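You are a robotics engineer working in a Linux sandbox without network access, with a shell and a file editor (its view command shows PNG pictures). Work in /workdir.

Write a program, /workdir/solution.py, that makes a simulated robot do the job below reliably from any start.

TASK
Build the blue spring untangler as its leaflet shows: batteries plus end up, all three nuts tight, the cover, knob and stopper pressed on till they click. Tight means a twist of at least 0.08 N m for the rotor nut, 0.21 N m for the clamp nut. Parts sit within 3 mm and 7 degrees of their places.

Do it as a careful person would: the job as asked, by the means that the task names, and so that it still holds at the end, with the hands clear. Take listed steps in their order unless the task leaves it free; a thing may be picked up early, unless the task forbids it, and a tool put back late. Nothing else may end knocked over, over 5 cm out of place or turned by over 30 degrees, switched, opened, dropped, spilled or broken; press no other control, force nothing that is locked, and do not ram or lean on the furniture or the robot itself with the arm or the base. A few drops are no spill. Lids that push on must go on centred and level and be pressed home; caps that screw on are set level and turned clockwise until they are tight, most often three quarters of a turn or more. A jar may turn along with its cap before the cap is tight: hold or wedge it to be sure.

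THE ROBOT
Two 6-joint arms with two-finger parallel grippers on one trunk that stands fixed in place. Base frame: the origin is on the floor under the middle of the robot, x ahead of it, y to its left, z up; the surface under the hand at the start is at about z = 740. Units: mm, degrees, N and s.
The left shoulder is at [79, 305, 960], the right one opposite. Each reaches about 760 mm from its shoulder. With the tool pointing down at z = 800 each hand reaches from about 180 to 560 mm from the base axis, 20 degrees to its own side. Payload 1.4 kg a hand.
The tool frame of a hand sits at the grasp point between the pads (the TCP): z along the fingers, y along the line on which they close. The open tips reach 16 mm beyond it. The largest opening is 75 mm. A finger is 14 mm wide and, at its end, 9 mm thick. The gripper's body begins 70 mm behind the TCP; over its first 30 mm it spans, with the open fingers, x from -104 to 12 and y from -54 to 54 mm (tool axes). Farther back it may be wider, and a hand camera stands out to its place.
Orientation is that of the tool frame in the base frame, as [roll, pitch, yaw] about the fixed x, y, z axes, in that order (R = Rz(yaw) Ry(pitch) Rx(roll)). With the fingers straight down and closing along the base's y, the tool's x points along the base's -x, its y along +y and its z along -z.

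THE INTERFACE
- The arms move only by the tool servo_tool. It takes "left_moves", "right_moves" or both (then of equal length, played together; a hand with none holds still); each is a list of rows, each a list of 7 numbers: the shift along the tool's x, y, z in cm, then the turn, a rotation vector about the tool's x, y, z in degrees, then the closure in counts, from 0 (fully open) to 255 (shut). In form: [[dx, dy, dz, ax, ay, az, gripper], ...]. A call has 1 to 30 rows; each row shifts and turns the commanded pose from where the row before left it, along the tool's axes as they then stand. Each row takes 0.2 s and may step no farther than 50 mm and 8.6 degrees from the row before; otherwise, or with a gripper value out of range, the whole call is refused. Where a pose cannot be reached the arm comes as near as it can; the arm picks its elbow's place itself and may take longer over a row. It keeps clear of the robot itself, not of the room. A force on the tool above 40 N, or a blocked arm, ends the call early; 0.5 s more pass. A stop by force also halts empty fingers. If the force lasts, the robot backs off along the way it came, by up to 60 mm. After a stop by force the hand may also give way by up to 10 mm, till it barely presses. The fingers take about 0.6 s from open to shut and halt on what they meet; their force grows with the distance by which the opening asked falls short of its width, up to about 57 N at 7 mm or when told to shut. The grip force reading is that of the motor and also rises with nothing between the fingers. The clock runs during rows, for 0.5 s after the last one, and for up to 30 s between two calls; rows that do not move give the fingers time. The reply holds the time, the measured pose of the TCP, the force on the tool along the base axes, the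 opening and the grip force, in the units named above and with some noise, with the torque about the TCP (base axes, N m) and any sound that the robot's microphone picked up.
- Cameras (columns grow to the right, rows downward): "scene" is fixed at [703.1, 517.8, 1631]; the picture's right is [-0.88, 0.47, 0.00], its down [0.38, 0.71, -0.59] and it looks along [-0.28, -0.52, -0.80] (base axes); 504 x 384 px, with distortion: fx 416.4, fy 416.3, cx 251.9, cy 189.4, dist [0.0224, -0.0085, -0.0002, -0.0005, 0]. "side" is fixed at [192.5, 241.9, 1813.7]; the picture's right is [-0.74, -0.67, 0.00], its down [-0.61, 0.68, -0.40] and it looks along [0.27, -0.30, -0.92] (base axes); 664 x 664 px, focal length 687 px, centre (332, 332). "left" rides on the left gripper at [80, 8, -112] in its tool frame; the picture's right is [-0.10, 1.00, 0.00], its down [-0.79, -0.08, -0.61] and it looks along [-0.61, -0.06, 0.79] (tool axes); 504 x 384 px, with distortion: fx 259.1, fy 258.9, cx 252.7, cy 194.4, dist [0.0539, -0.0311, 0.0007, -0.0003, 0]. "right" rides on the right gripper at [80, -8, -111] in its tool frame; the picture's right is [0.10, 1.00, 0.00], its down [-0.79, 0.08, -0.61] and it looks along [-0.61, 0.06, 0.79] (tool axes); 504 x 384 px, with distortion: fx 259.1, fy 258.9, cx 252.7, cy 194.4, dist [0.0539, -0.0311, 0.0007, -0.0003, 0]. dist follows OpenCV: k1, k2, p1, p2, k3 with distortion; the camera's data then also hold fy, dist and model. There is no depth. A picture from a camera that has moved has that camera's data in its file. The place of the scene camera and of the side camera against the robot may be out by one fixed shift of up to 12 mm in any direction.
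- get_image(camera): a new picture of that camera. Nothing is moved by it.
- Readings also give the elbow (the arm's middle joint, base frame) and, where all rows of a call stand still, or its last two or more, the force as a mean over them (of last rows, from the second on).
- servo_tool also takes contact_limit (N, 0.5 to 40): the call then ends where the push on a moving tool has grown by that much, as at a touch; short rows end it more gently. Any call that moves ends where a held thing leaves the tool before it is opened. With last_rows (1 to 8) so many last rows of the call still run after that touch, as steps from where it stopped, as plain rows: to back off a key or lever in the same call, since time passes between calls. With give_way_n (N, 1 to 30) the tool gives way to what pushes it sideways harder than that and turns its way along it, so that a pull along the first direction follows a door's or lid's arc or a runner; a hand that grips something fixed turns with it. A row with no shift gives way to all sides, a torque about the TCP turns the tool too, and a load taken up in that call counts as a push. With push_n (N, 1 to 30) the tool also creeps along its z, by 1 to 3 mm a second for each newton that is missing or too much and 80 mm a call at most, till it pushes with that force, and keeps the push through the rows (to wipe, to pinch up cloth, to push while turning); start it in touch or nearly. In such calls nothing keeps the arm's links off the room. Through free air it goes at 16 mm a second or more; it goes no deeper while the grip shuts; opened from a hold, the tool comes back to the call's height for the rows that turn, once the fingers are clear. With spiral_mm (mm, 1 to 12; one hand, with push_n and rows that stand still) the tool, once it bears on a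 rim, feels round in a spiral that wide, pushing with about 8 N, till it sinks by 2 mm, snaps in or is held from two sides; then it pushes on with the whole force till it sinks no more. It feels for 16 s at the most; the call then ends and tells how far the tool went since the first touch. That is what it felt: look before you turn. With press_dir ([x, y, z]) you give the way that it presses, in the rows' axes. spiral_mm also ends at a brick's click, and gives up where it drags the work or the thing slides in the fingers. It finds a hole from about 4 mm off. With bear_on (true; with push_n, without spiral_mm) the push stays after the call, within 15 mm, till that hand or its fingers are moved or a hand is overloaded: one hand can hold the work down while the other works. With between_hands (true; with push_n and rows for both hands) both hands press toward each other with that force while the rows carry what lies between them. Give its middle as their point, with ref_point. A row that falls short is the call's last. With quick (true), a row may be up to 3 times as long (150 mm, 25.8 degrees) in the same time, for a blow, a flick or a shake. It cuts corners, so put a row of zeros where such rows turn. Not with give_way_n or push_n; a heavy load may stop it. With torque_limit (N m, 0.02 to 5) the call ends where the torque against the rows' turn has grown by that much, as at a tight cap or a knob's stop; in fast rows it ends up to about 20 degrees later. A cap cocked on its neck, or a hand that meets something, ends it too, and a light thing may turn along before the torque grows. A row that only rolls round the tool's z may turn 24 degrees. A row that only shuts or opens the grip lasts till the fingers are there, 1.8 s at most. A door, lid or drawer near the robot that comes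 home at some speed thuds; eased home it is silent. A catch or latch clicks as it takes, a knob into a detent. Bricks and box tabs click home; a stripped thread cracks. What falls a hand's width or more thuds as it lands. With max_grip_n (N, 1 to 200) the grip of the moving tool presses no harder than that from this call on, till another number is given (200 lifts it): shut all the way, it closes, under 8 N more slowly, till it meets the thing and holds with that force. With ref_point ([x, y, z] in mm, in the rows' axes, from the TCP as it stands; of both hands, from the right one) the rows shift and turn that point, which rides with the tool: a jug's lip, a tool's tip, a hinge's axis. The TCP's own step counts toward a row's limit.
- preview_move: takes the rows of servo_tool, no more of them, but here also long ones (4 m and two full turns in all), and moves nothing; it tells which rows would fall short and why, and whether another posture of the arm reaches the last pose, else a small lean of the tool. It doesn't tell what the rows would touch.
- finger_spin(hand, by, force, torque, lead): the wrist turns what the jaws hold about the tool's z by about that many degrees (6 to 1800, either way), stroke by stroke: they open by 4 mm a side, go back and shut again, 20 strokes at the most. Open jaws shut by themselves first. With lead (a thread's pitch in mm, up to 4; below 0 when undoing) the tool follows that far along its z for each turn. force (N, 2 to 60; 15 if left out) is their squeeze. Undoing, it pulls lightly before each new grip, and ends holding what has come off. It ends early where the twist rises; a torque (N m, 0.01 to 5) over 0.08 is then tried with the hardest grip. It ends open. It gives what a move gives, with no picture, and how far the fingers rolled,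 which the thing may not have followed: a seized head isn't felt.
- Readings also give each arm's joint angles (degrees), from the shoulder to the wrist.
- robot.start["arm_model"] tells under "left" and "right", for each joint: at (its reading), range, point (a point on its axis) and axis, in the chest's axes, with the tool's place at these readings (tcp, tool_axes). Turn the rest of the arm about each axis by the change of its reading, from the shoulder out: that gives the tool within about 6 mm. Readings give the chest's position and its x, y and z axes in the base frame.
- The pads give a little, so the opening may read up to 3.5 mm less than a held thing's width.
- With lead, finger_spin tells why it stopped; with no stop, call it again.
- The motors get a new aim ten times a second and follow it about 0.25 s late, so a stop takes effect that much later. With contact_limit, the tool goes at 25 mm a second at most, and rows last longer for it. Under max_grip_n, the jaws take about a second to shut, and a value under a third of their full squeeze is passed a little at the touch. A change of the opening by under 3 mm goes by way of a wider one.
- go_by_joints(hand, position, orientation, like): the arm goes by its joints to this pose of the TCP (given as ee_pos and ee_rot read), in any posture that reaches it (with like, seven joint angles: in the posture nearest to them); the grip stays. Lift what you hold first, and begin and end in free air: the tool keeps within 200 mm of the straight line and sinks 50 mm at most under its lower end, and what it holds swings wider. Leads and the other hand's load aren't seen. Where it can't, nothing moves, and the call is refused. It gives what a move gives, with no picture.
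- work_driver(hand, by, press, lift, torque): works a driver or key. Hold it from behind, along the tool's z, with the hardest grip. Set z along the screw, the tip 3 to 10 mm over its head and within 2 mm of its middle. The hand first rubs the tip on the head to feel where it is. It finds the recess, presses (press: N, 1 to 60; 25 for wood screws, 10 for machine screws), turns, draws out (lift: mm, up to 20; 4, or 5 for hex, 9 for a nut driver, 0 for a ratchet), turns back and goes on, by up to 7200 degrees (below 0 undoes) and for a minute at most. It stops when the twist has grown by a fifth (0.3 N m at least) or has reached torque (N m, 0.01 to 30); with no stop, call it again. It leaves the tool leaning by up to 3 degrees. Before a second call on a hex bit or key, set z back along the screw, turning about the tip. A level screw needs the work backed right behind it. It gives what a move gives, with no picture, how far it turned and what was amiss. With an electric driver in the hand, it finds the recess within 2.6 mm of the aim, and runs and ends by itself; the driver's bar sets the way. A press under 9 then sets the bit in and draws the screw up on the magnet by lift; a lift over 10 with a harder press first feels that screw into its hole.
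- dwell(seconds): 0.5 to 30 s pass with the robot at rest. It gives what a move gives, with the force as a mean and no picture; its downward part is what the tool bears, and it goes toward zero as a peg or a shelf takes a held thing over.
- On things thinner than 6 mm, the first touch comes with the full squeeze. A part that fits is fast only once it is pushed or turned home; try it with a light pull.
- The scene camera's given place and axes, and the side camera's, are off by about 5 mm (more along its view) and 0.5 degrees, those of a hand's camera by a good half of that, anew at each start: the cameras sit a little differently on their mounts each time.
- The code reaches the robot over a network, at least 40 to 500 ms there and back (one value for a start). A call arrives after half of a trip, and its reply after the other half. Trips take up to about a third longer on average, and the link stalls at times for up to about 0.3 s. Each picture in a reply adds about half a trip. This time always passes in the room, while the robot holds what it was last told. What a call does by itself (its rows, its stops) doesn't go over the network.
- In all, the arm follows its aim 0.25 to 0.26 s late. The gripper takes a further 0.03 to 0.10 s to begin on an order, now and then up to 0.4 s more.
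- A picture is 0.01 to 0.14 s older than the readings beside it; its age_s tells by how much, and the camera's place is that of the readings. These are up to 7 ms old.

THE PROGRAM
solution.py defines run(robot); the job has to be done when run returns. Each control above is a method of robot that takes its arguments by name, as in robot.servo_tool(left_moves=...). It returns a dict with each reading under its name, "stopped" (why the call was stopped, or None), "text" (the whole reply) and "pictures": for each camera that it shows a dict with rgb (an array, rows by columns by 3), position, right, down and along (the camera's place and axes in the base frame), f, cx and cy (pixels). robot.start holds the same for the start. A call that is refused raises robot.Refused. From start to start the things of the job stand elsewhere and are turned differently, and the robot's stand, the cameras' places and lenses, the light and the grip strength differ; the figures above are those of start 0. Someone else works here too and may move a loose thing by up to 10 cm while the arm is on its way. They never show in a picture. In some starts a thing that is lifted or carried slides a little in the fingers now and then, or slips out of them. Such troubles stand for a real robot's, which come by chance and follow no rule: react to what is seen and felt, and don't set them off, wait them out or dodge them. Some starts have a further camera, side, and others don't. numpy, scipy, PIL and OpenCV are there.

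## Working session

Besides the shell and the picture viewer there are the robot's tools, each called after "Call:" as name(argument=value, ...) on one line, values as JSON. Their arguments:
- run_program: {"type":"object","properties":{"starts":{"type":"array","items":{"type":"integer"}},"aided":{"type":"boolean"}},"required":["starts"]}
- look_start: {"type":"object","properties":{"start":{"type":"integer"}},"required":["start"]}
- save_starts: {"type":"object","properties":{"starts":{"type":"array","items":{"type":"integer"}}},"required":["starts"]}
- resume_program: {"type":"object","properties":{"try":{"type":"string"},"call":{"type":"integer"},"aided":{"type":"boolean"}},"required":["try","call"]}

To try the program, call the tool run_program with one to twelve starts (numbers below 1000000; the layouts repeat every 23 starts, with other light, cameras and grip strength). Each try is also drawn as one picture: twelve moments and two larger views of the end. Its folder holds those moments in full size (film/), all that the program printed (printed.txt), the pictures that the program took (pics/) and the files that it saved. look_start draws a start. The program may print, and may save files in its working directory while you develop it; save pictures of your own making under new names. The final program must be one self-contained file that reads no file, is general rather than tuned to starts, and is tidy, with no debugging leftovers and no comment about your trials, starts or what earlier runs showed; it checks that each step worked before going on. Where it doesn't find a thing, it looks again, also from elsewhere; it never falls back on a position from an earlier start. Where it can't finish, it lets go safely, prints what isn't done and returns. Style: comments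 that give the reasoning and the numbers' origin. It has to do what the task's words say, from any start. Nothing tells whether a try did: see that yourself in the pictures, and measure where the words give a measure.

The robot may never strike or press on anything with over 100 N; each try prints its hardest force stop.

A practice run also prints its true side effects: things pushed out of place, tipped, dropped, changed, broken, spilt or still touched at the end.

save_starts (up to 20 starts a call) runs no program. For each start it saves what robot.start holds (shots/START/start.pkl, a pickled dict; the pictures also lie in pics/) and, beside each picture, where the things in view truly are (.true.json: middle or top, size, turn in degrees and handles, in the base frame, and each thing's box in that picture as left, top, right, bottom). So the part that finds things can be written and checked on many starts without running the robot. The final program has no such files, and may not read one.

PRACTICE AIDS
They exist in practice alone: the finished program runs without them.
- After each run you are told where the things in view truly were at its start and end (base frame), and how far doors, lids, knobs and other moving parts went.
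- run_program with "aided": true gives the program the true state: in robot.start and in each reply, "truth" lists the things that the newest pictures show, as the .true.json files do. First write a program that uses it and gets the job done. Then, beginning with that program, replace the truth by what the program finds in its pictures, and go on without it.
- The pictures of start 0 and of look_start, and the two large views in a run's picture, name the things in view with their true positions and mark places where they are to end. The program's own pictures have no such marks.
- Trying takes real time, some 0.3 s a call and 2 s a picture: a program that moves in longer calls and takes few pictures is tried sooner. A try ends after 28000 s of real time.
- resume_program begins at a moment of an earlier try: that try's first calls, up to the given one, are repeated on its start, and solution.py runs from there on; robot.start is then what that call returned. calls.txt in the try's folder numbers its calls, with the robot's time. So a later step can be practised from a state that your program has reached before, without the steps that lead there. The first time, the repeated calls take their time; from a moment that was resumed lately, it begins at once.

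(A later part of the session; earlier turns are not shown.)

```bash
cd /workdir; cat src/2_shapes.py
```

```text
# ---------------------------------------------------------------- meshes

class Mesh:
    """Triangles (for what hides what), edges (for what shows in a picture) and points (for what is in the way).

    A piece is (corners, triangles) or (corners, triangles, tone); tone is its brightness against the
    other pieces, and 0 where that can't be told, as on bright steel.
    """

    def __init__(self, *pieces):
        first = np.cumsum([0] + [len(p[0]) for p in pieces])
        self.V = np.vstack([p[0] for p in pieces])
        F = np.vstack([p[1] + n for p, n in zip(pieces, first)])
        tone = np.concatenate([np.full(len(p[1]), p[2] if len(p) > 2 else 1.0) for p in pieces])
        N = np.cross(self.V[F[:, 1]] - self.V[F[:, 0]], self.V[F[:, 2]] - self.V[F[:, 0]])
        real = norm(N) > 1e-6
        self.F, self.N, self.tone, self.stuff = F[real], unit(N[real]), tone[real], np.zeros(real.sum(), int)
        sides = {}
        for k, (a, b, c) in enumerate(self.F.tolist()):
            for pair in ((a, b), (b, c), (c, a)):
                sides.setdefault(tuple(sorted(pair)), []).append(k)
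        E = np.array([pair + tuple(faces) for pair, faces in sides.items() if len(faces) == 2])
        bend = (self.N[E[:, 2]] * self.N[E[:, 3]]).sum(1)
        self.E, self.crease = E[bend < 0.99995], bend[bend < 0.99995] < 0.6

    def at(self, T):
        other = copy.copy(self)
        other.V, other.N = move(T, self.V), self.N @ T[:3, :3].T
        return other

    def __add__(self, other):
        both, v, f = copy.copy(self), len(self.V), len(self.F)
        for name, offset in dict(V=0, F=v, N=0, tone=0, stuff=self.stuff.max() + 1, E=[v, v, f, f]).items():
            setattr(both, name, np.concatenate([getattr(self, name), getattr(other, name) + offset]))
        both.crease = np.concatenate([self.crease, other.crease])
        return both

    def points(self, step):
        """Points on the surface about step apart; corners and edges come first, so thinning keeps them."""
        A, B = self.V[self.E[:, 0]], self.V[self.E[:, 1]]
        tri, rng = self.V[self.F], np.random.default_rng(0)
        area = norm(np.cross(tri[:, 1] - tri[:, 0], tri[:, 2] - tri[:, 0])) / 2
        e = rng.choice(len(A), int(3 * norm(B - A).sum() / step), p=norm(B - A) / norm(B - A).sum())
        f = rng.choice(len(tri), int(4 * area.sum() / step ** 2), p=area / area.sum())
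        P = np.vstack([self.V, A[e] + (B - A)[e] * rng.random((len(e), 1)),
                       np.einsum('ni,nij->nj', rng.dirichlet([1, 1, 1], len(f)), tri[f])])
        return P[np.unique(np.floor(P / step) @ [1, 1e3, 1e6], return_index=True)[1]]


def loft(rings, closed=True, tube=False):
    """Skin over rings that run anticlockwise, from the bottom up the outside."""
    m, n, F = len(rings), len(rings[0]), []
    for i in range(m if tube else m - 1):
        for j in range(n if closed else n - 1):
            a, b, c, d = i * n + j, i * n + (j + 1) % n, (i + 1) % m * n + (j + 1) % n, (i + 1) % m * n + j
            F += [(a, b, c), (a, c, d)]
    if not tube:
        for j in range(1, n - 1):
            F += [(0, j + 1, j), ((m - 1) * n, (m - 1) * n + j, (m - 1) * n + j + 1)]
    elif not closed:
        for i in range(1, m - 1):
            F += [(0, i * n, (i + 1) * n), (n - 1, (i + 2) * n - 1, (i + 1) * n - 1)]
    return np.vstack(rings).astype(float), np.array(F)


def lathe(profile, at=(0, 0), tube=False, n=32, arc=None):
    """A profile of (radius, height) turned about an upright axis."""
    a = np.radians(np.linspace(*arc, n) if arc else np.arange(n) * 360 / n)
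    rings = [np.c_[at[0] + r * np.cos(a), at[1] + r * np.sin(a), np.full(n, z)] for r, z in profile]
    return loft(rings, not arc, tube)


def block(x0, x1, y0, y1, profile, corner=0.0, tube=False):
    """A rectangle swept along a profile of (inset, height), with round corners if asked."""
    rings = []
    for inset, z in profile:
        r = max(corner - inset, 0.05) if corner else 0.0
        rings.append([(x - sx * (inset + r) + r * math.cos(a), y - sy * (inset + r) + r * math.sin(a), z)
                      for k, (x, y, sx, sy) in enumerate(((x1, y1, 1, 1), (x0, y1, -1, 1),
                                                          (x0, y0, -1, -1), (x1, y0, 1, -1)))
                      for a in (np.radians(90 * k + np.linspace(0, 90, 4)) if corner else [0.0])])
    return loft(rings, True, tube)


def box(x0, x1, y0, y1, z0, z1):
    return block(x0, x1, y0, y1, [(0, z0), (0, z1)])


def soft_box(x0, x1, y0, y1, z0, z1, radius):
    """A box whose upright and upper edges are rounded."""
    top = [(radius * (1 - math.cos(a)), z1 - radius * (1 - math.sin(a))) for a in np.radians([0, 30, 60, 90])]
    return block(x0, x1, y0, y1, [(0, z0)] + top, radius)


def frame(x, y, a, b, z0, z1, wall):
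    """A wall round a rectangle of half sides a and b, with a 1 mm lead-in."""
    return block(x - a, x + a, y - b, y + b, [(0, z0), (0, z1), (wall - 1, z1), (wall, z1 - 1), (wall, z0)], tube=True)


def rod(radius, z0, z1, at=(0, 0), n=16):
    return lathe([(radius, z0), (radius, z1 - 0.8), (radius - 0.8, z1)], at, n=n)


def ring(outer, inner, z0, z1, at=(0, 0), n=32, arc=None):
    return lathe([(outer, z0), (outer, z1), (inner + 0.6, z1), (inner, z1 - 0.6), (inner, z0)], at, True, n, arc)


def hexagon(radius, z0, z1):
    """With blunt corners; flats face along y."""
    a = np.radians([60 * k + d for k in range(6) for d in (-14.5, 0, 14.5)])
    r = radius * np.tile([0.975, 1, 0.975], 6)
    return loft([np.c_[r * np.cos(a), r * np.sin(a), np.full(18, z)] for z in (z0, z1)])


def toned(tone, piece):
    return piece + (tone,)


def placed(T, piece):
    return move(T, piece[0]), piece[1]


# ---------------------------------------------------------------- the kit
# All sizes were measured by fitting these shapes to pictures of the kit. The base's frame lies on the
# table under the rotor's shaft, with x toward the leaflet; a part's frame lies in the middle of its
# underside and is turned like the base's once the part is in.

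CELLS, KNOB, CUP, CHUTE, POST, SOCKET = (4.4, 102.3), (-81.5, 94.2), -90.2, -49.0, 45.0, 16.0
DECK, HOUSING = 10.0, 55.9

BASE = Mesh(soft_box(-118, 44.7, -65.8, 132.4, 0, DECK, 1.5),
            soft_box(-59.4, 37.4, -58, 58, DECK, HOUSING, 4.1),
            soft_box(-104.2, -58, 70.2, 119.8, DECK, 28.5, 4.9),
            toned(0, rod(2.6, 28.5, 37.9, KNOB, 12)),
            block(-32.4, 41.2, 81.5, 123.3, [(0, DECK), (0, 35.6), (4.5, 35.6), (4.5, DECK)], tube=True),
            toned(0.35, frame(*CELLS, 32.3, 16.4, DECK, 42.7, 3.8)),
            toned(0.35, box(2.9, 5.9, 89.8, 115, DECK, 42.2)),
            frame(CUP, 0, 24.7, 26.7, DECK, 14.8, 3.4),
            frame(CHUTE, 0, 8.5, 11.6, HOUSING, 63.2, 3.5),
            toned(0, rod(3.8, HOUSING, 141.9, (0, POST))),
            toned(0, rod(3.8, HOUSING, 141.9, (0, -POST))),
            toned(0, block(-3.8, 3.8, -5.4, 5.4, [(0, HOUSING), (0, 73.7), (1, 74.7)])),
            toned(0, rod(2.8, 74.7, 86.8, n=12)),
            ring(31.9, 27.3, HOUSING, 63.5, n=28, arc=(-150, 150)))

# What else stands on the bench, in the base's frame: the bench top, the stretch of it where the parts
# lie, the parts' wooden tray, and (drawn large) the twine, the spools and the next kit.
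BENCH, AREA, TRAY = (-262, 300, -430, 420), (-275, 240, -415, 435), (-193, -59, -250, -106)
TRAY_TOP = 9.0
FURNITURE = Mesh(box(*TRAY, 0, TRAY_TOP + 1), lathe([(58, 0), (58, 60)], (258, 338), n=16),
                 box(230, 320, -520, -205, 0, 90), box(-140, 110, -600, -440, 0, 130))
LEAFLET, LEAFLET_PLACE = Mesh(placed(Ry(22), box(0, 4, -205, 205, 0, 330))), shift(118, 35, 0)


class Kind:
    """A sort of part: its shape, its colour, and how it may be held and may lie.

    fold: how many turns about z leave it the same (0: all). zone: the heights between which pads find a hold.
    floor: the fingers stay above this. widths: how wide it is for each heading of the hand (degrees from the
    part's x) that finds a hold; one number if all do. rests: how it can lie besides standing.
    flat: how far from its middle a flat side still gives a hold.
    """

    def __init__(self, name, colour, fold, zone, floor, widths, rests, *pieces, flat=0):
        self.name, self.colour, self.fold, self.zone, self.floor, self.flat = name, colour, fold, zone, floor, flat
        self.widths = widths if isinstance(widths, dict) else dict.fromkeys(range(0, 360, 10), widths)
        self.mesh = Mesh(*pieces)
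        self.points = self.mesh.points(3)
        self.height, self.radius = self.mesh.V[:, 2].max(), norm(self.mesh.V[:, :2]).max()
        self.middle = np.array([0, 0, self.height / 2])
        self.rests = [self.resting(R) for R in (np.eye(4),) + rests]

    def resting(self, R):
        """The part turned by R, with its middle over the origin and its lowest point level with that."""
        x, y, _ = move(R, self.middle)
        return shift(-x, -y, -move(R, self.mesh.V)[:, 2].min()) @ R


def oblong(across_y, across_x):
    return {0: across_y, 90: across_x, 180: across_y, 270: across_x}


SIDE, OVER = Ry(90), Ry(180)
SLOPE = shift(-0.7, 0, 13.2) @ Ry(-6.2)
CELL = Kind('battery', 'green', 0, (33, 47), 35, 25.2, (SIDE, OVER),
            toned(0.5, lathe([(11.8, 0), (12.6, 0.8), (12.6, 37.2)])),
            rod(12.62, 37.2, 48.3, n=32), lathe([(3.2, 48.3), (3.2, 50)], n=12))
DIAL = Kind('speed knob', 'yellow', 0, (3, 15.5), 3, 25.6, (SIDE, OVER),
            lathe([(12.7, 0), (12.7, 15.8), (11.2, 17.3)]))
COVER = Kind('battery cover', 'dark', 2, (6, 26), 8, {0: 39.8, 180: 39.8}, (Rx(90), OVER),
             box(-36.5, 36.5, -19.9, 19.9, 0, 27.3), flat=28)
SPACER = Kind('spacer', 'yellow', 0, (1, 9.5), 2, 23.6, (),
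              ring(11.7, 7.2, 0, 9.9))
ROTOR = Kind('rotor', 'light', 2, (1, 8.5), 2, 45.5, (),
             lathe([(22.75, 0), (22.75, 8.9)], n=48), toned(0.4, box(-4.1, 4.1, -5.4, 5.4, 8.9, 8.95)),
             ring(7.1, 4.4, 8.9, 15.8, (0, SOCKET), 20), ring(7.1, 4.4, 8.9, 15.8, (0, -SOCKET), 20))
ROTOR_NUT = Kind('rotor nut', 'steel', 0, (8, 17.5), 8.5, 17.8, (SIDE, OVER),
                 toned(0.7, lathe([(6.3, 0), (6.3, 7.6)], n=20)), ring(8.9, 2.6, 7.6, 18, n=24))
PEG = Kind('peg', 'red', 0, (13, 30), 12, 8.4, (SIDE,),
           lathe([(3.1, 0), (4.15, 1.1), (4.15, 31), (3.1, 32.1)], n=20))
BIN = Kind('cup', 'purple', 2, (16, 35), 14, oblong(46, 42), (SIDE, Rx(90), OVER),
           block(-21, 21, -23, 23, [(0, 0), (0, 36.5), (2.9, 36.5), (2.9, 2)], 5.3, True), box(-18, 18, -20, 20, 0, 2), flat=10)
DRUM = Kind('drum', 'yellow', 1, (38, 58), 38, 54, (OVER,),
            lathe([(27, 0), (27, 59.6), (23.5, 59.6), (23.5, 0)], tube=True, n=48), box(-32, -23.5, -12.5, 12.5, 0, 6.3),
            toned(0, lathe([(27.05, 18.4), (27.05, 35.5), (23.45, 35.5), (23.45, 18.4)], tube=True, n=9, arc=(151, 209))))
SLIDE = Kind('chute', 'steel', 1, (14, 25), 13, oblong(26.3, 44), (Rx(69), Rx(-69), OVER),
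             placed(SLOPE, box(-21.5, 21.5, -13.2, -9.8, 0, 12)), placed(SLOPE, box(-21.5, 21.5, 9.8, 13.2, 0, 12)),
             placed(SLOPE, box(-21.5, 21.5, -9.8, 9.8, 0, 1.7)), box(-4.8, 4.8, -8.1, 8.1, 0, 14))
PLATE = Kind('plate', 'light', 2, (1, 8.5), 2, 56, (),
             ring(28, 10, 0, 8.9, n=48), ring(11.2, 4, 0, 8.9, (0, POST), 24), ring(11.2, 4, 0, 8.9, (0, -POST), 24),
             box(-9.2, 9.2, 24, 39, 0, 8.9), box(-9.2, 9.2, -39, -24, 0, 8.9))
CLAMP_NUT = Kind('clamp nut', 'dark', 6, (5, 16.3), 4, dict.fromkeys(range(0, 360, 60), 26), (Rx(90), OVER),
                 lathe([(9, 0), (9, 4.6)], n=24), hexagon(13.85, 4.6, 16.7),
                 toned(0.3, lathe([(3.85, 16.7), (3.85, 16.75)], n=16)))
HOPPER = Kind('hopper', 'red', 0, (32.5, 41), 26, 46.6, (Ry(69), OVER),
              lathe([(8.2, 0), (9.2, 1), (9.2, 7.2), (13.6, 7.2), (13.6, 8.2), (10.3, 8.3), (23.3, 32.4), (23.3, 41.5),
                     (20, 41.5), (20, 32.4), (6.7, 8.2), (6.7, 0)], tube=True, n=40))
STOPPER = Kind('stopper', 'dark', 0, (8, 20.5), 8.5, 13.6, (),
               lathe([(19.5, 0), (19.5, 4.6)]), lathe([(23.5, 4.6), (23.5, 6.9)], n=48), lathe([(6.8, 6.9), (6.8, 21.1)], n=24))


# ---------------------------------------------------------------- the hand
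# A finger's cross sections as the hand's camera shows them: (z, front x, back x, thickness), in the tool's frame.

FINGER = ((-56, 9.7, -77, 22.8), (-35, 6.6, -44.3, 16.9), (-12, 6.9, -26.3, 7), (7, 6.2, -13.3, 4), (16.1, 5.9, -6.8, 2.5))
FINGERS = [Mesh(loft([(np.array([(a, 0.4, z), (a, 0.4 + t, z), (b, 0.4 + t / 2, z), (b, 0.4, z)]) * [1, s, 1])[::s]
                      for z, a, b, t in FINGER])) for s in (1, -1)]
PALM = Mesh(box(-104, 12, -56, 56, -100, -56), lathe([(32, -200), (32, -100)], (-44, 0), n=10),
            box(12, 92, -20, 20, -125, -98))
PALM_POINTS = PALM.points(12)
# besides the tips, these can be lowest: the fingers' wings, the body and the camera
HAND_CORNERS = np.array([(x, s * y, z) for s in (1, -1) for x, y, z in (
    (-104, 45, -58), (-104, 54, -70), (12, 58, -66), (92, 20, -100), (92, 20, -124))])


def fingers(width):
    return FINGERS[0].at(shift(0, width / 2, 0)) + FINGERS[1].at(shift(0, -width / 2, 0))


def hand_gap(P, width):
    """Distance from the hand to the nearest of the points P (tool frame); the fingers count as 9 mm thick."""
    P = P[(np.abs(P - [-6, 0, -92]) < [130, 95, 140]).all(1)]
    if not len(P):
        return 30.0
    x, y, z = P[:, 0], np.abs(P[:, 1]), P[:, 2]
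    thick = np.clip(2 - 0.42 * z, 0, 23) * np.clip(1 - 0.5 * (x - 7) / (0.75 * np.minimum(z, 0) - 26), 0.5, 1)
    across = np.maximum(width / 2 - y, y - width / 2 - np.maximum(thick, 9))

    def outside(*gaps):
        gaps = np.array(gaps)
        return (norm(np.maximum(gaps, 0).T) + np.minimum(gaps.max(0), 0)).min()

    return min(outside(across, np.maximum(z - 16, -70 - z), np.maximum(x - 7, 0.6 * z - 0.8 * x - 15.2)),
               outside(across, np.maximum(0.96 * z - 0.29 * x + 25.7, -70 - z), np.maximum(x - 7, -104 - x)),
               outside(np.abs(x + 46) - 58, y - 56, np.abs(z + 86) - 20),
               outside(np.hypot(x + 44, y) - 32, np.abs(z + 150) - 50),
               outside(np.abs(x - 52) - 40, y - 20, np.abs(z + 112) - 12))
```

```bash
cd /workdir; cat src/5_planner.py
```

```text
# ---------------------------------------------------------------- what goes where

class Step:
    """One part's place. depth: how far it goes down from where it first could catch on something.

    on: the step whose part carries this one. click: it is pressed home. torque: it is screwed down (N m).
    """

    def __init__(self, kind, x, y, z, depth, on=None, click=False, torque=0.0):
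        self.kind, self.seat, self.depth = kind, shift(x, y, z), depth
        self.on, self.click, self.torque, self.part = on, click, torque, None


def leaflet_steps():
    """In the leaflet's order; of two like parts the farther goes first, so that the nearer doesn't hide its place."""
    rotor, plate = Step(ROTOR, 0, 0, HOUSING + 9.9, 21), Step(PLATE, 0, 0, HOUSING + 59.6, 26.4)
    hopper = Step(HOPPER, 0, 0, HOUSING + 61.3, 7.2, plate)
    return [Step(CELL, CELLS[0] + 14.5, CELLS[1], DECK, 32.7), Step(CELL, CELLS[0] - 14.5, CELLS[1], DECK, 32.7),
            Step(DIAL, *KNOB, 29, 8.9, click=True), Step(COVER, *CELLS, 35.6, 7.1, click=True),
            Step(SPACER, 0, 0, HOUSING, 31), rotor, Step(ROTOR_NUT, 0, 0, HOUSING + 18.8, 12.1, torque=0.08),
            Step(PEG, 0, SOCKET, HOUSING + 18.8, 6.9, rotor), Step(PEG, 0, -SOCKET, HOUSING + 18.8, 6.9, rotor),
            Step(BIN, CUP, 0, DECK, 4.8), Step(DRUM, 0, 0, HOUSING, 7.6), Step(SLIDE, CHUTE, 0, HOUSING, 7.3), plate,
            Step(CLAMP_NUT, 0, POST, HOUSING + 68.5, 17.5, torque=0.21),
            Step(CLAMP_NUT, 0, -POST, HOUSING + 68.5, 17.5, torque=0.21),
            hopper, Step(STOPPER, 0, 0, HOUSING + 98.2, 4.6, hopper, click=True)]


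class Part:
    """A part as last seen; T is its pose in the frame of the untangler's base."""

    def __init__(self, kind, T):
        self.kind, self.T, self.fitted, self.tried = kind, T, False, []

    def points(self):
        return move(self.T, self.kind.points)

    def middle(self):
        return move(self.T, self.kind.middle)


# ---------------------------------------------------------------- grips
# A grip is a heading about the part's z and an angle about the line on which the fingers close (0: from
# straight above). The steps are finer near the steepest angles at which the hand still clears the table.

ANGLES = np.r_[-180:-50:10, -50:-30:4, -30:40:5, 40:66:3, 70:180:10]
RISE = 45.0  # a hand comes straight down this far: more than the deepest seat and the tallest part above a grip


def holds(kind, angle, rest):
    """Tool poses on a part at this angle, the longest hold first, and what each costs.

    The tips stay above the kind's floor, and 2 mm over the table that the part lies on in the pose rest.
    """
    R = Ry(-angle) @ DOWN
    x, z = np.meshgrid(np.arange(-18, 18.1), np.arange(kind.zone[0] - 15, kind.zone[1] + 15))
    at = np.c_[x.ravel(), np.zeros(x.size), z.ravel()]
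    tips = at[:, None] + move(R, [(7, 0, 16), (-7, 0, 16)])
    at = at[(move(rest, tips)[..., 2].min(1) >= 2) & ((tips[..., 2].min(1) >= kind.floor) | (abs(angle) > 66))]
    on_pad = (np.linspace(*kind.zone, 12)[:, None] * [0, 0, 1] - at[:, None]) @ R[:3, :3]
    inside = np.minimum(7 - np.abs(on_pad[..., 0]), np.minimum(16 - on_pad[..., 2], on_pad[..., 2] + 6))
    hold = np.clip(inside / 4, 0, 1).mean(1) * np.ptp(kind.zone)
    order = np.argsort(0.01 * np.abs(at[:, 0]) - 0.005 * at[:, 2] - hold)[:(hold > 1.5).sum()]
    G = np.tile(R, (len(order), 1, 1))
    G[:, :3, 3] = at[order]
    return G, 6 / np.maximum(hold[order], 1)


class Grips:
    """Every grip that a part offers as it lies: the fingers must close nearly level.

    G is the tool's pose on the held part and reach its pose before the fingers close. They differ only for
    the makeshift grips, which are drawn at random: off centre, with the tips alone, or askew so that the
    closing fingers turn the part into line.
    """

    known = {}

    def __init__(self, kind, T, makeshift=False):
        rest, rows, rng = kind.resting(pose(T[:3, :3], 0)), [], np.random.default_rng(0)
        for heading, width in kind.widths.items():
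            seen_as = rest @ Rz(heading)
            if abs(seen_as[2, 1]) > 0.08 + 0.05 * (kind is SLIDE):
                continue
            for k in np.flatnonzero((seen_as @ Ry(-ANGLES))[:, 2, 2] > 0.45):
                key = kind.name, k, tuple(np.round(seen_as[2] * [10, 10, 10, 1]))
                    self.known[key] = holds(kind, ANGLES[k], seen_as)
                if len(self.known[key][1]):
                    rows.append((heading, k, width, *self.known[key]))
        grips = [(Rz(heading) @ G[0],) * 2 + (heading * 100 + k, width, width, cost[0]) for heading, k, width, G, cost in rows]
        for _ in range(4000 * makeshift * bool(rows)):
            heading, k, width, G, cost = rows[rng.integers(len(rows))]
            i, (along, yaw, roll) = int(len(cost) * rng.random() ** 2), rng.uniform(-1, 1, 3)
            held = Rz(heading) @ shift(along * kind.flat, 0, 0) @ G[i]
            yaw *= 5 if len(kind.widths) > 6 and lean(T) < 10 else 30
            roll *= 20 * (kind.radius < 15) * rng.integers(2)
            pivot = pose(np.c_[np.cross(held[:3, 1], rest[2, :3]), held[:3, 1], rest[2, :3]], move(held, [0, 0, 9]))
            skew = pivot @ Rz(yaw) @ Rx(roll) @ np.linalg.inv(pivot)
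            askew = math.radians(math.hypot(yaw * (abs(yaw) > 5 or len(kind.widths) <= 6), roll))
            grips.append((held, skew @ held, 0, width, (width + 18 * math.sin(askew)) / math.cos(askew),
                          2 + cost[i] + 12 * askew + along ** 2))
        grips = grips or [(np.eye(4), np.eye(4), 0, 0, 0, np.inf)]
        self.G, self.reach, self.key, self.width, self.span, self.cost = (np.array(c) for c in zip(*grips))

    def only(self, rows):
        other = copy.copy(self)
        other.__dict__ = {name: column[rows] for name, column in vars(self).items()}
        return other


class Site:
    """What each grip G costs an arm with the part at each of the poses; the way is checked only when asked.

    Pairs of a pose and a grip with the same key put the hand in the same place.
    """

    def __init__(self, arm, kind, poses, G, widths, obstacles, keys=None):
        self.arm, self.kind, self.poses, self.obstacles = arm, kind, np.reshape(poses, (-1, 4, 4)), obstacles
        shape = len(self.poses), len(G)
        _, first, slot = np.unique(np.arange(np.prod(shape)) if keys is None else keys, True, True)
        self.pose, grip = np.unravel_index(first, shape)
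        self.slot, self.width, self.tools = slot.reshape(shape), widths[grip], self.poses[self.pose] @ G[grip]
        self.opening, self.cost = np.full(len(first), np.nan), strain(arm.joints(self.tools))
        k = np.flatnonzero(np.isfinite(self.cost))
        height = self.tools[k, 2]
        body = (height[:, :3] @ HAND_CORNERS.T).min(1) + height[:, 3] - TABLE
        tips = 16 * height[:, 2] - np.abs(height[:, 0]) * 7 - np.abs(height[:, 1]) * (self.width[k] / 2 + 12) + height[:, 3]
        # at 10 degrees of tilt a push straight down puts no moment on the soft wrist
        tilt = np.degrees(np.arcsin(-height[:, 0]))
        self.cost[k] = (np.maximum(self.cost[k], strain(arm.joints(up(RISE) @ self.tools[k]))) + ((tilt - 10) / 30) ** 2
                        + np.where((body < 3) | (tips < TABLE + 1), np.inf, crowding(body / 3)))

    def check(self, k):
        """Choose the opening that leaves most room on the way straight down, and add the cost of what it leaves."""
        to_tool, width = inv(self.tools[k]), self.width[k]
        way = np.arange(0, RISE + 1, 9)[:, None, None] * self.tools[k, 2, :3]
        own = move(to_tool @ self.poses[self.pose[k]], self.kind.points)
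        best, self.opening[k] = 0, 0
        if width < 69 and hand_gap((own - way).reshape(-1, 3), width + 4) > 0.2:
            P = move(to_tool, self.obstacles)
            P = (P[(np.abs(P - [-6, 0, -92]) < [135, 90, 160]).all(1)] - way).reshape(-1, 3)
            for play in (8, 5, 3):
                opening = min(width + 2 * play, 74)
                room = min(hand_gap(P, opening), play)
                if room > best:
                    best, self.opening[k] = room, opening
                if room >= play - 3 or room < play - 14:
                    break
        self.cost[k] += crowding(best) if best > 0.5 else np.inf

    def cheapest(self, extra, count=1):
        """The grips that cost least here, with what each costs besides."""
        while True:
            total = self.cost[self.slot[0]] + extra
            rows = [k for k in np.argsort(total)[:count] if total[k] < 60]
            fresh = [k for k in self.slot[0, rows] if np.isnan(self.opening[k])]
            if not fresh:
                return rows, total[rows]
            for k in fresh:
                self.check(k)


def crowding(room):
    """Cost of passing this close (mm); the hand's place is good to about 1.5 mm."""
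    return (np.maximum(5.5 - room, 0) / 1.5) ** 2


class Carry:
    """The cheapest way for one arm to take a part from one site to another; cost is infinite if there is none."""

    def __init__(self, grips, start, end, worst, extra=0.0):
        self.cost, self.arm = np.inf, start.arm
        while True:
            total = grips.cost + start.cost[start.slot] + end.cost[end.slot] + extra
            k, grip = np.unravel_index(np.argmin(total), total.shape)
            a, b = start.slot[0, grip], end.slot[k, grip]
            if not total[k, grip] < worst:
                return
            if np.isnan(start.opening[a]):
                start.check(a)
            elif np.isnan(end.opening[b]):
                end.check(b)
            else:
                break
        self.cost, self.G, self.reach, self.width = total[k, grip], grips.G[grip], grips.reach[grip], grips.width[grip]
        self.start, self.end, self.opening, self.release = start.poses[0], end.poses[k], start.opening[a], end.opening[b]


def symmetries(kind):
    return np.arange(0, 360, 360 // kind.fold if kind.fold else 10)


class Bench:
    """Everything on the table, and the search for ways to move the parts about on it."""

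    FIXED = np.vstack([BASE.points(3.5), FURNITURE.points(7)])
    SHEET = LEAFLET.points(9)
    DIRECT = 15  # a dearer carry is worth setting the part down on the way

    def __init__(self, belief, arms):
        self.belief, self.arms, self.parts, self.steps = belief, arms, [], leaflet_steps()
        self.leaflet = LEAFLET_PLACE

    def world(self, T):
        return self.belief.base() @ T

    def obstacles(self, *without, parts=None):
        clouds = [self.FIXED, move(self.leaflet @ shift(-3, 0, 0), self.SHEET)]
        clouds += [part.points() for part in (self.parts if parts is None else parts) if part not in without]
        return move(self.belief.base(), np.vstack(clouds))

    def seat(self, step):
        """A seat that another part provides goes with that part as it was seen to lie, level."""
        if not step.on or not step.on.part:
            return step.seat
        T = step.on.part.T
        yaw = wrap(bearing(T[:, 0]), 180) if step.on.kind.fold else 0
        return shift(*T[:2, 3], 0) @ Rz(yaw) @ step.seat

    def sites(self, part, T, grips, obstacles):
        """For each arm, the site where the part is taken up; grips like those that went wrong cost more."""
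        sites = [Site(arm, part.kind, self.world(T), grips.reach, grips.span, obstacles) for arm in self.arms]
        for site in sites:
            for tool in part.tried:
                site.cost += 6 * np.exp(-norm((site.tools - tool)[:, :3].reshape(-1, 12) * ([5, 5, 5, 0.05] * 3)))
        return sites

    def ends(self, kind, T, grips, obstacles, turns):
        keys = (turns[:, None] * 100 + grips.key) % 36000
        return [Site(arm, kind, self.world(T) @ Rz(turns), grips.G, grips.width, obstacles, keys) for arm in self.arms]

    @staticmethod
    def carry(grips, starts, ends, worst):
        best = None
        for start, end in zip(starts, ends):
            way = Carry(grips, start, end, worst)
            if way.cost < worst:
                best, worst = way, way.cost
        return best

    def taking(self, part, obstacles):
        """What it costs at best to take the part up where it lies."""
        grips = Grips(part.kind, part.T)
        return min(min(site.cheapest(grips.cost)[1], default=np.inf) for site in self.sites(part, part.T, grips, obstacles))

    def spots(self, part, obstacles):
        """Free places on the table: the easiest, and the easiest for the left arm, the right, and both."""
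        x, y = np.meshgrid(np.arange(BENCH[0] + 30, 120, 12), np.arange(BENCH[2] + 50, BENCH[3] - 50, 12))
        grid = np.c_[x.ravel(), y.ravel(), np.zeros(x.size)]
        free = np.ones((450, 550), np.uint8)
        cells = np.clip((move(inv(self.belief.base()), obstacles)[:, :2] + (350, 550)) // 2, 0, (449, 549)).astype(int)
        free[cells[:, 0], cells[:, 1]] = 0
        cells = ((grid[:, :2] + (350, 550)) // 2).astype(int)
        room = cv2.distanceTransform(free, cv2.DIST_L2, 3)[cells[:, 0], cells[:, 1]] * 2 - part.kind.radius
        reach = np.array([norm(move(self.belief.base(), grid)[:, :2] - shoulder(arm.side)[:2]) for arm in self.arms])
        cost = (np.maximum(45 - room, 0) / 10) ** 2 + np.where((room < 12) | (norm(grid - part.T[:3, 3]) < 5), np.inf, 0)
        found = []
        for distance in (reach.min(0), *reach, reach.max(0)):
            k = np.argmin(cost + ((distance - 390) / 60) ** 2)
            if np.isfinite(cost[k]):
                found.append(shift(*grid[k]))
                cost[norm(grid - grid[k]) < 40] = np.inf
        return found

    def detour(self, part, T, seat, obstacles, worst):
        """The first carry of the best way that stands the part on a free spot and goes on from there to the seat."""
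        kind, best, stands = part.kind, None, [np.eye(4)]
        grips, standing = Grips(kind, T), Grips(kind, np.eye(4))
        starts, seats = self.sites(part, T, grips, obstacles), self.ends(kind, seat, standing, obstacles, symmetries(kind))
        if lean(T) > 10:
            # the hand can't tilt through quite a right angle, but a part let go leaning by 7 degrees stands up
            stands.append(kind.resting(twist(np.r_[0, 0, 0, unit(np.cross(T[2, :3], [0, 0, 1])) * math.radians(7)])))
        for spot in self.spots(part, obstacles):
            there = self.sites(Part(kind, spot), spot, standing, obstacles) if kind.fold == 0 else None
            for stand in stands:
                turns = symmetries(kind) if lean(stand) < 1 else np.array([0])
                for yaw in (0,) if len(turns) > 6 else range(0, 360 // len(turns), 20):
                    then = spot @ Rz(yaw)
                    onward = self.carry(standing, there or self.sites(Part(kind, then), then, standing, obstacles),
                                        seats, worst - 1)
                    first = onward and self.carry(grips, starts, self.ends(kind, then @ stand, grips, obstacles, turns),
                                                  worst - onward.cost)
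                    if first:
                        best, worst = first, first.cost + onward.cost
            if worst < 7:
                break
        return best

    def aside(self, part, obstacles, worst=60):
        """A carry to an easy spot by whatever grip is to be had; the part stays lying as it lies.

        One that lies on its side is laid so that the hand can come at it from both ends.
        """
        best, rest = None, part.kind.resting(pose(part.T[:3, :3], 0))
        grips = Grips(part.kind, part.T, makeshift=True)
        poses = np.array([self.world(spot) @ Rz(yaw) @ rest
                          for spot in self.spots(part, obstacles) for yaw in range(0, 360, 15)]).reshape(-1, 4, 4)
        for start in self.sites(part, part.T, grips, obstacles) if len(poses) else ():
            rows = start.cheapest(grips.cost, 8)[0]
            if rows:
                few = grips.only(rows)
                out = unit(poses[:, :2, 3] - shoulder(start.arm.side)[:2])
                way = Carry(few, self.sites(part, part.T, few, obstacles)[self.arms.index(start.arm)],
                            Site(start.arm, part.kind, poses, few.G, few.width, obstacles), worst,
                            4 * ((poses[:, :2, 2] * out).sum(1)[:, None] - 0.4 * (lean(rest) > 10)) ** 2)
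                if way.cost < worst:
                    best, worst = way, way.cost
        return best

    def burden(self, part):
        """A loose part that stands on this one or hangs over it."""
        mine = part.points()
        for other in self.parts:
            if other is not part and not other.fitted and norm(other.T[:2, 3] - part.T[:2, 3]) < 100:
                gap = other.points()[::2, None] - mine[::2]
                if np.any((norm(gap[..., :2]) < 2.5) & (gap[..., 2] > 0)) and other.middle()[2] > part.middle()[2] + 6:
                    return other
        return None

    def plan(self, part, step):
        """The next carry on the way to this step: the part to carry, the carry, and whether it ends in the seat."""
        kind, obstacles, seat, above = part.kind, self.obstacles(part), self.seat(step), self.burden(part)
        if above:
            return above, self.aside(above, self.obstacles(above)), False
        ways = []
        for T in [part.T] + [part.T @ up(kind.height) @ OVER] * (kind is PEG and lean(part.T) > 10):
            grips = Grips(kind, T)
            direct = self.carry(grips, self.sites(part, T, grips, obstacles),
                                self.ends(kind, seat, grips, obstacles, symmetries(kind)), 45)
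            if direct and direct.cost < self.DIRECT:
                return part, direct, True
            first = self.detour(part, T, seat, obstacles, direct.cost - 3 if direct else 45)
            ways += [(first, False)] if first else [(direct, True)] if direct else []
        if ways:
            return part, *min(ways, key=lambda way: way[0].cost)
        way = self.aside(part, obstacles)
        if way is None:
            for other in sorted(self.parts, key=lambda other: norm(other.T[:3, 3] - part.T[:3, 3]))[1:4]:
                if not other.fitted and self.aside(part, self.obstacles(part, other)):
                    return other, self.aside(other, self.obstacles(other)), False
        return part, way, False

    def hemmed_in(self):
        """A loose part that would be much harder to take once the steps before its own are done."""
        built, loose = [], [part for part in self.parts if not part.fitted]
        for step in self.steps:
            for part in loose if not step.part else ():
                if part.kind is step.kind and norm(part.T[:2, 3]) < 200:
                    if self.taking(part, self.obstacles(parts=built)) > self.taking(part, self.obstacles(part)) + 5:
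                        return part
            built.append(step.part or Part(step.kind, step.seat))
        return None
```

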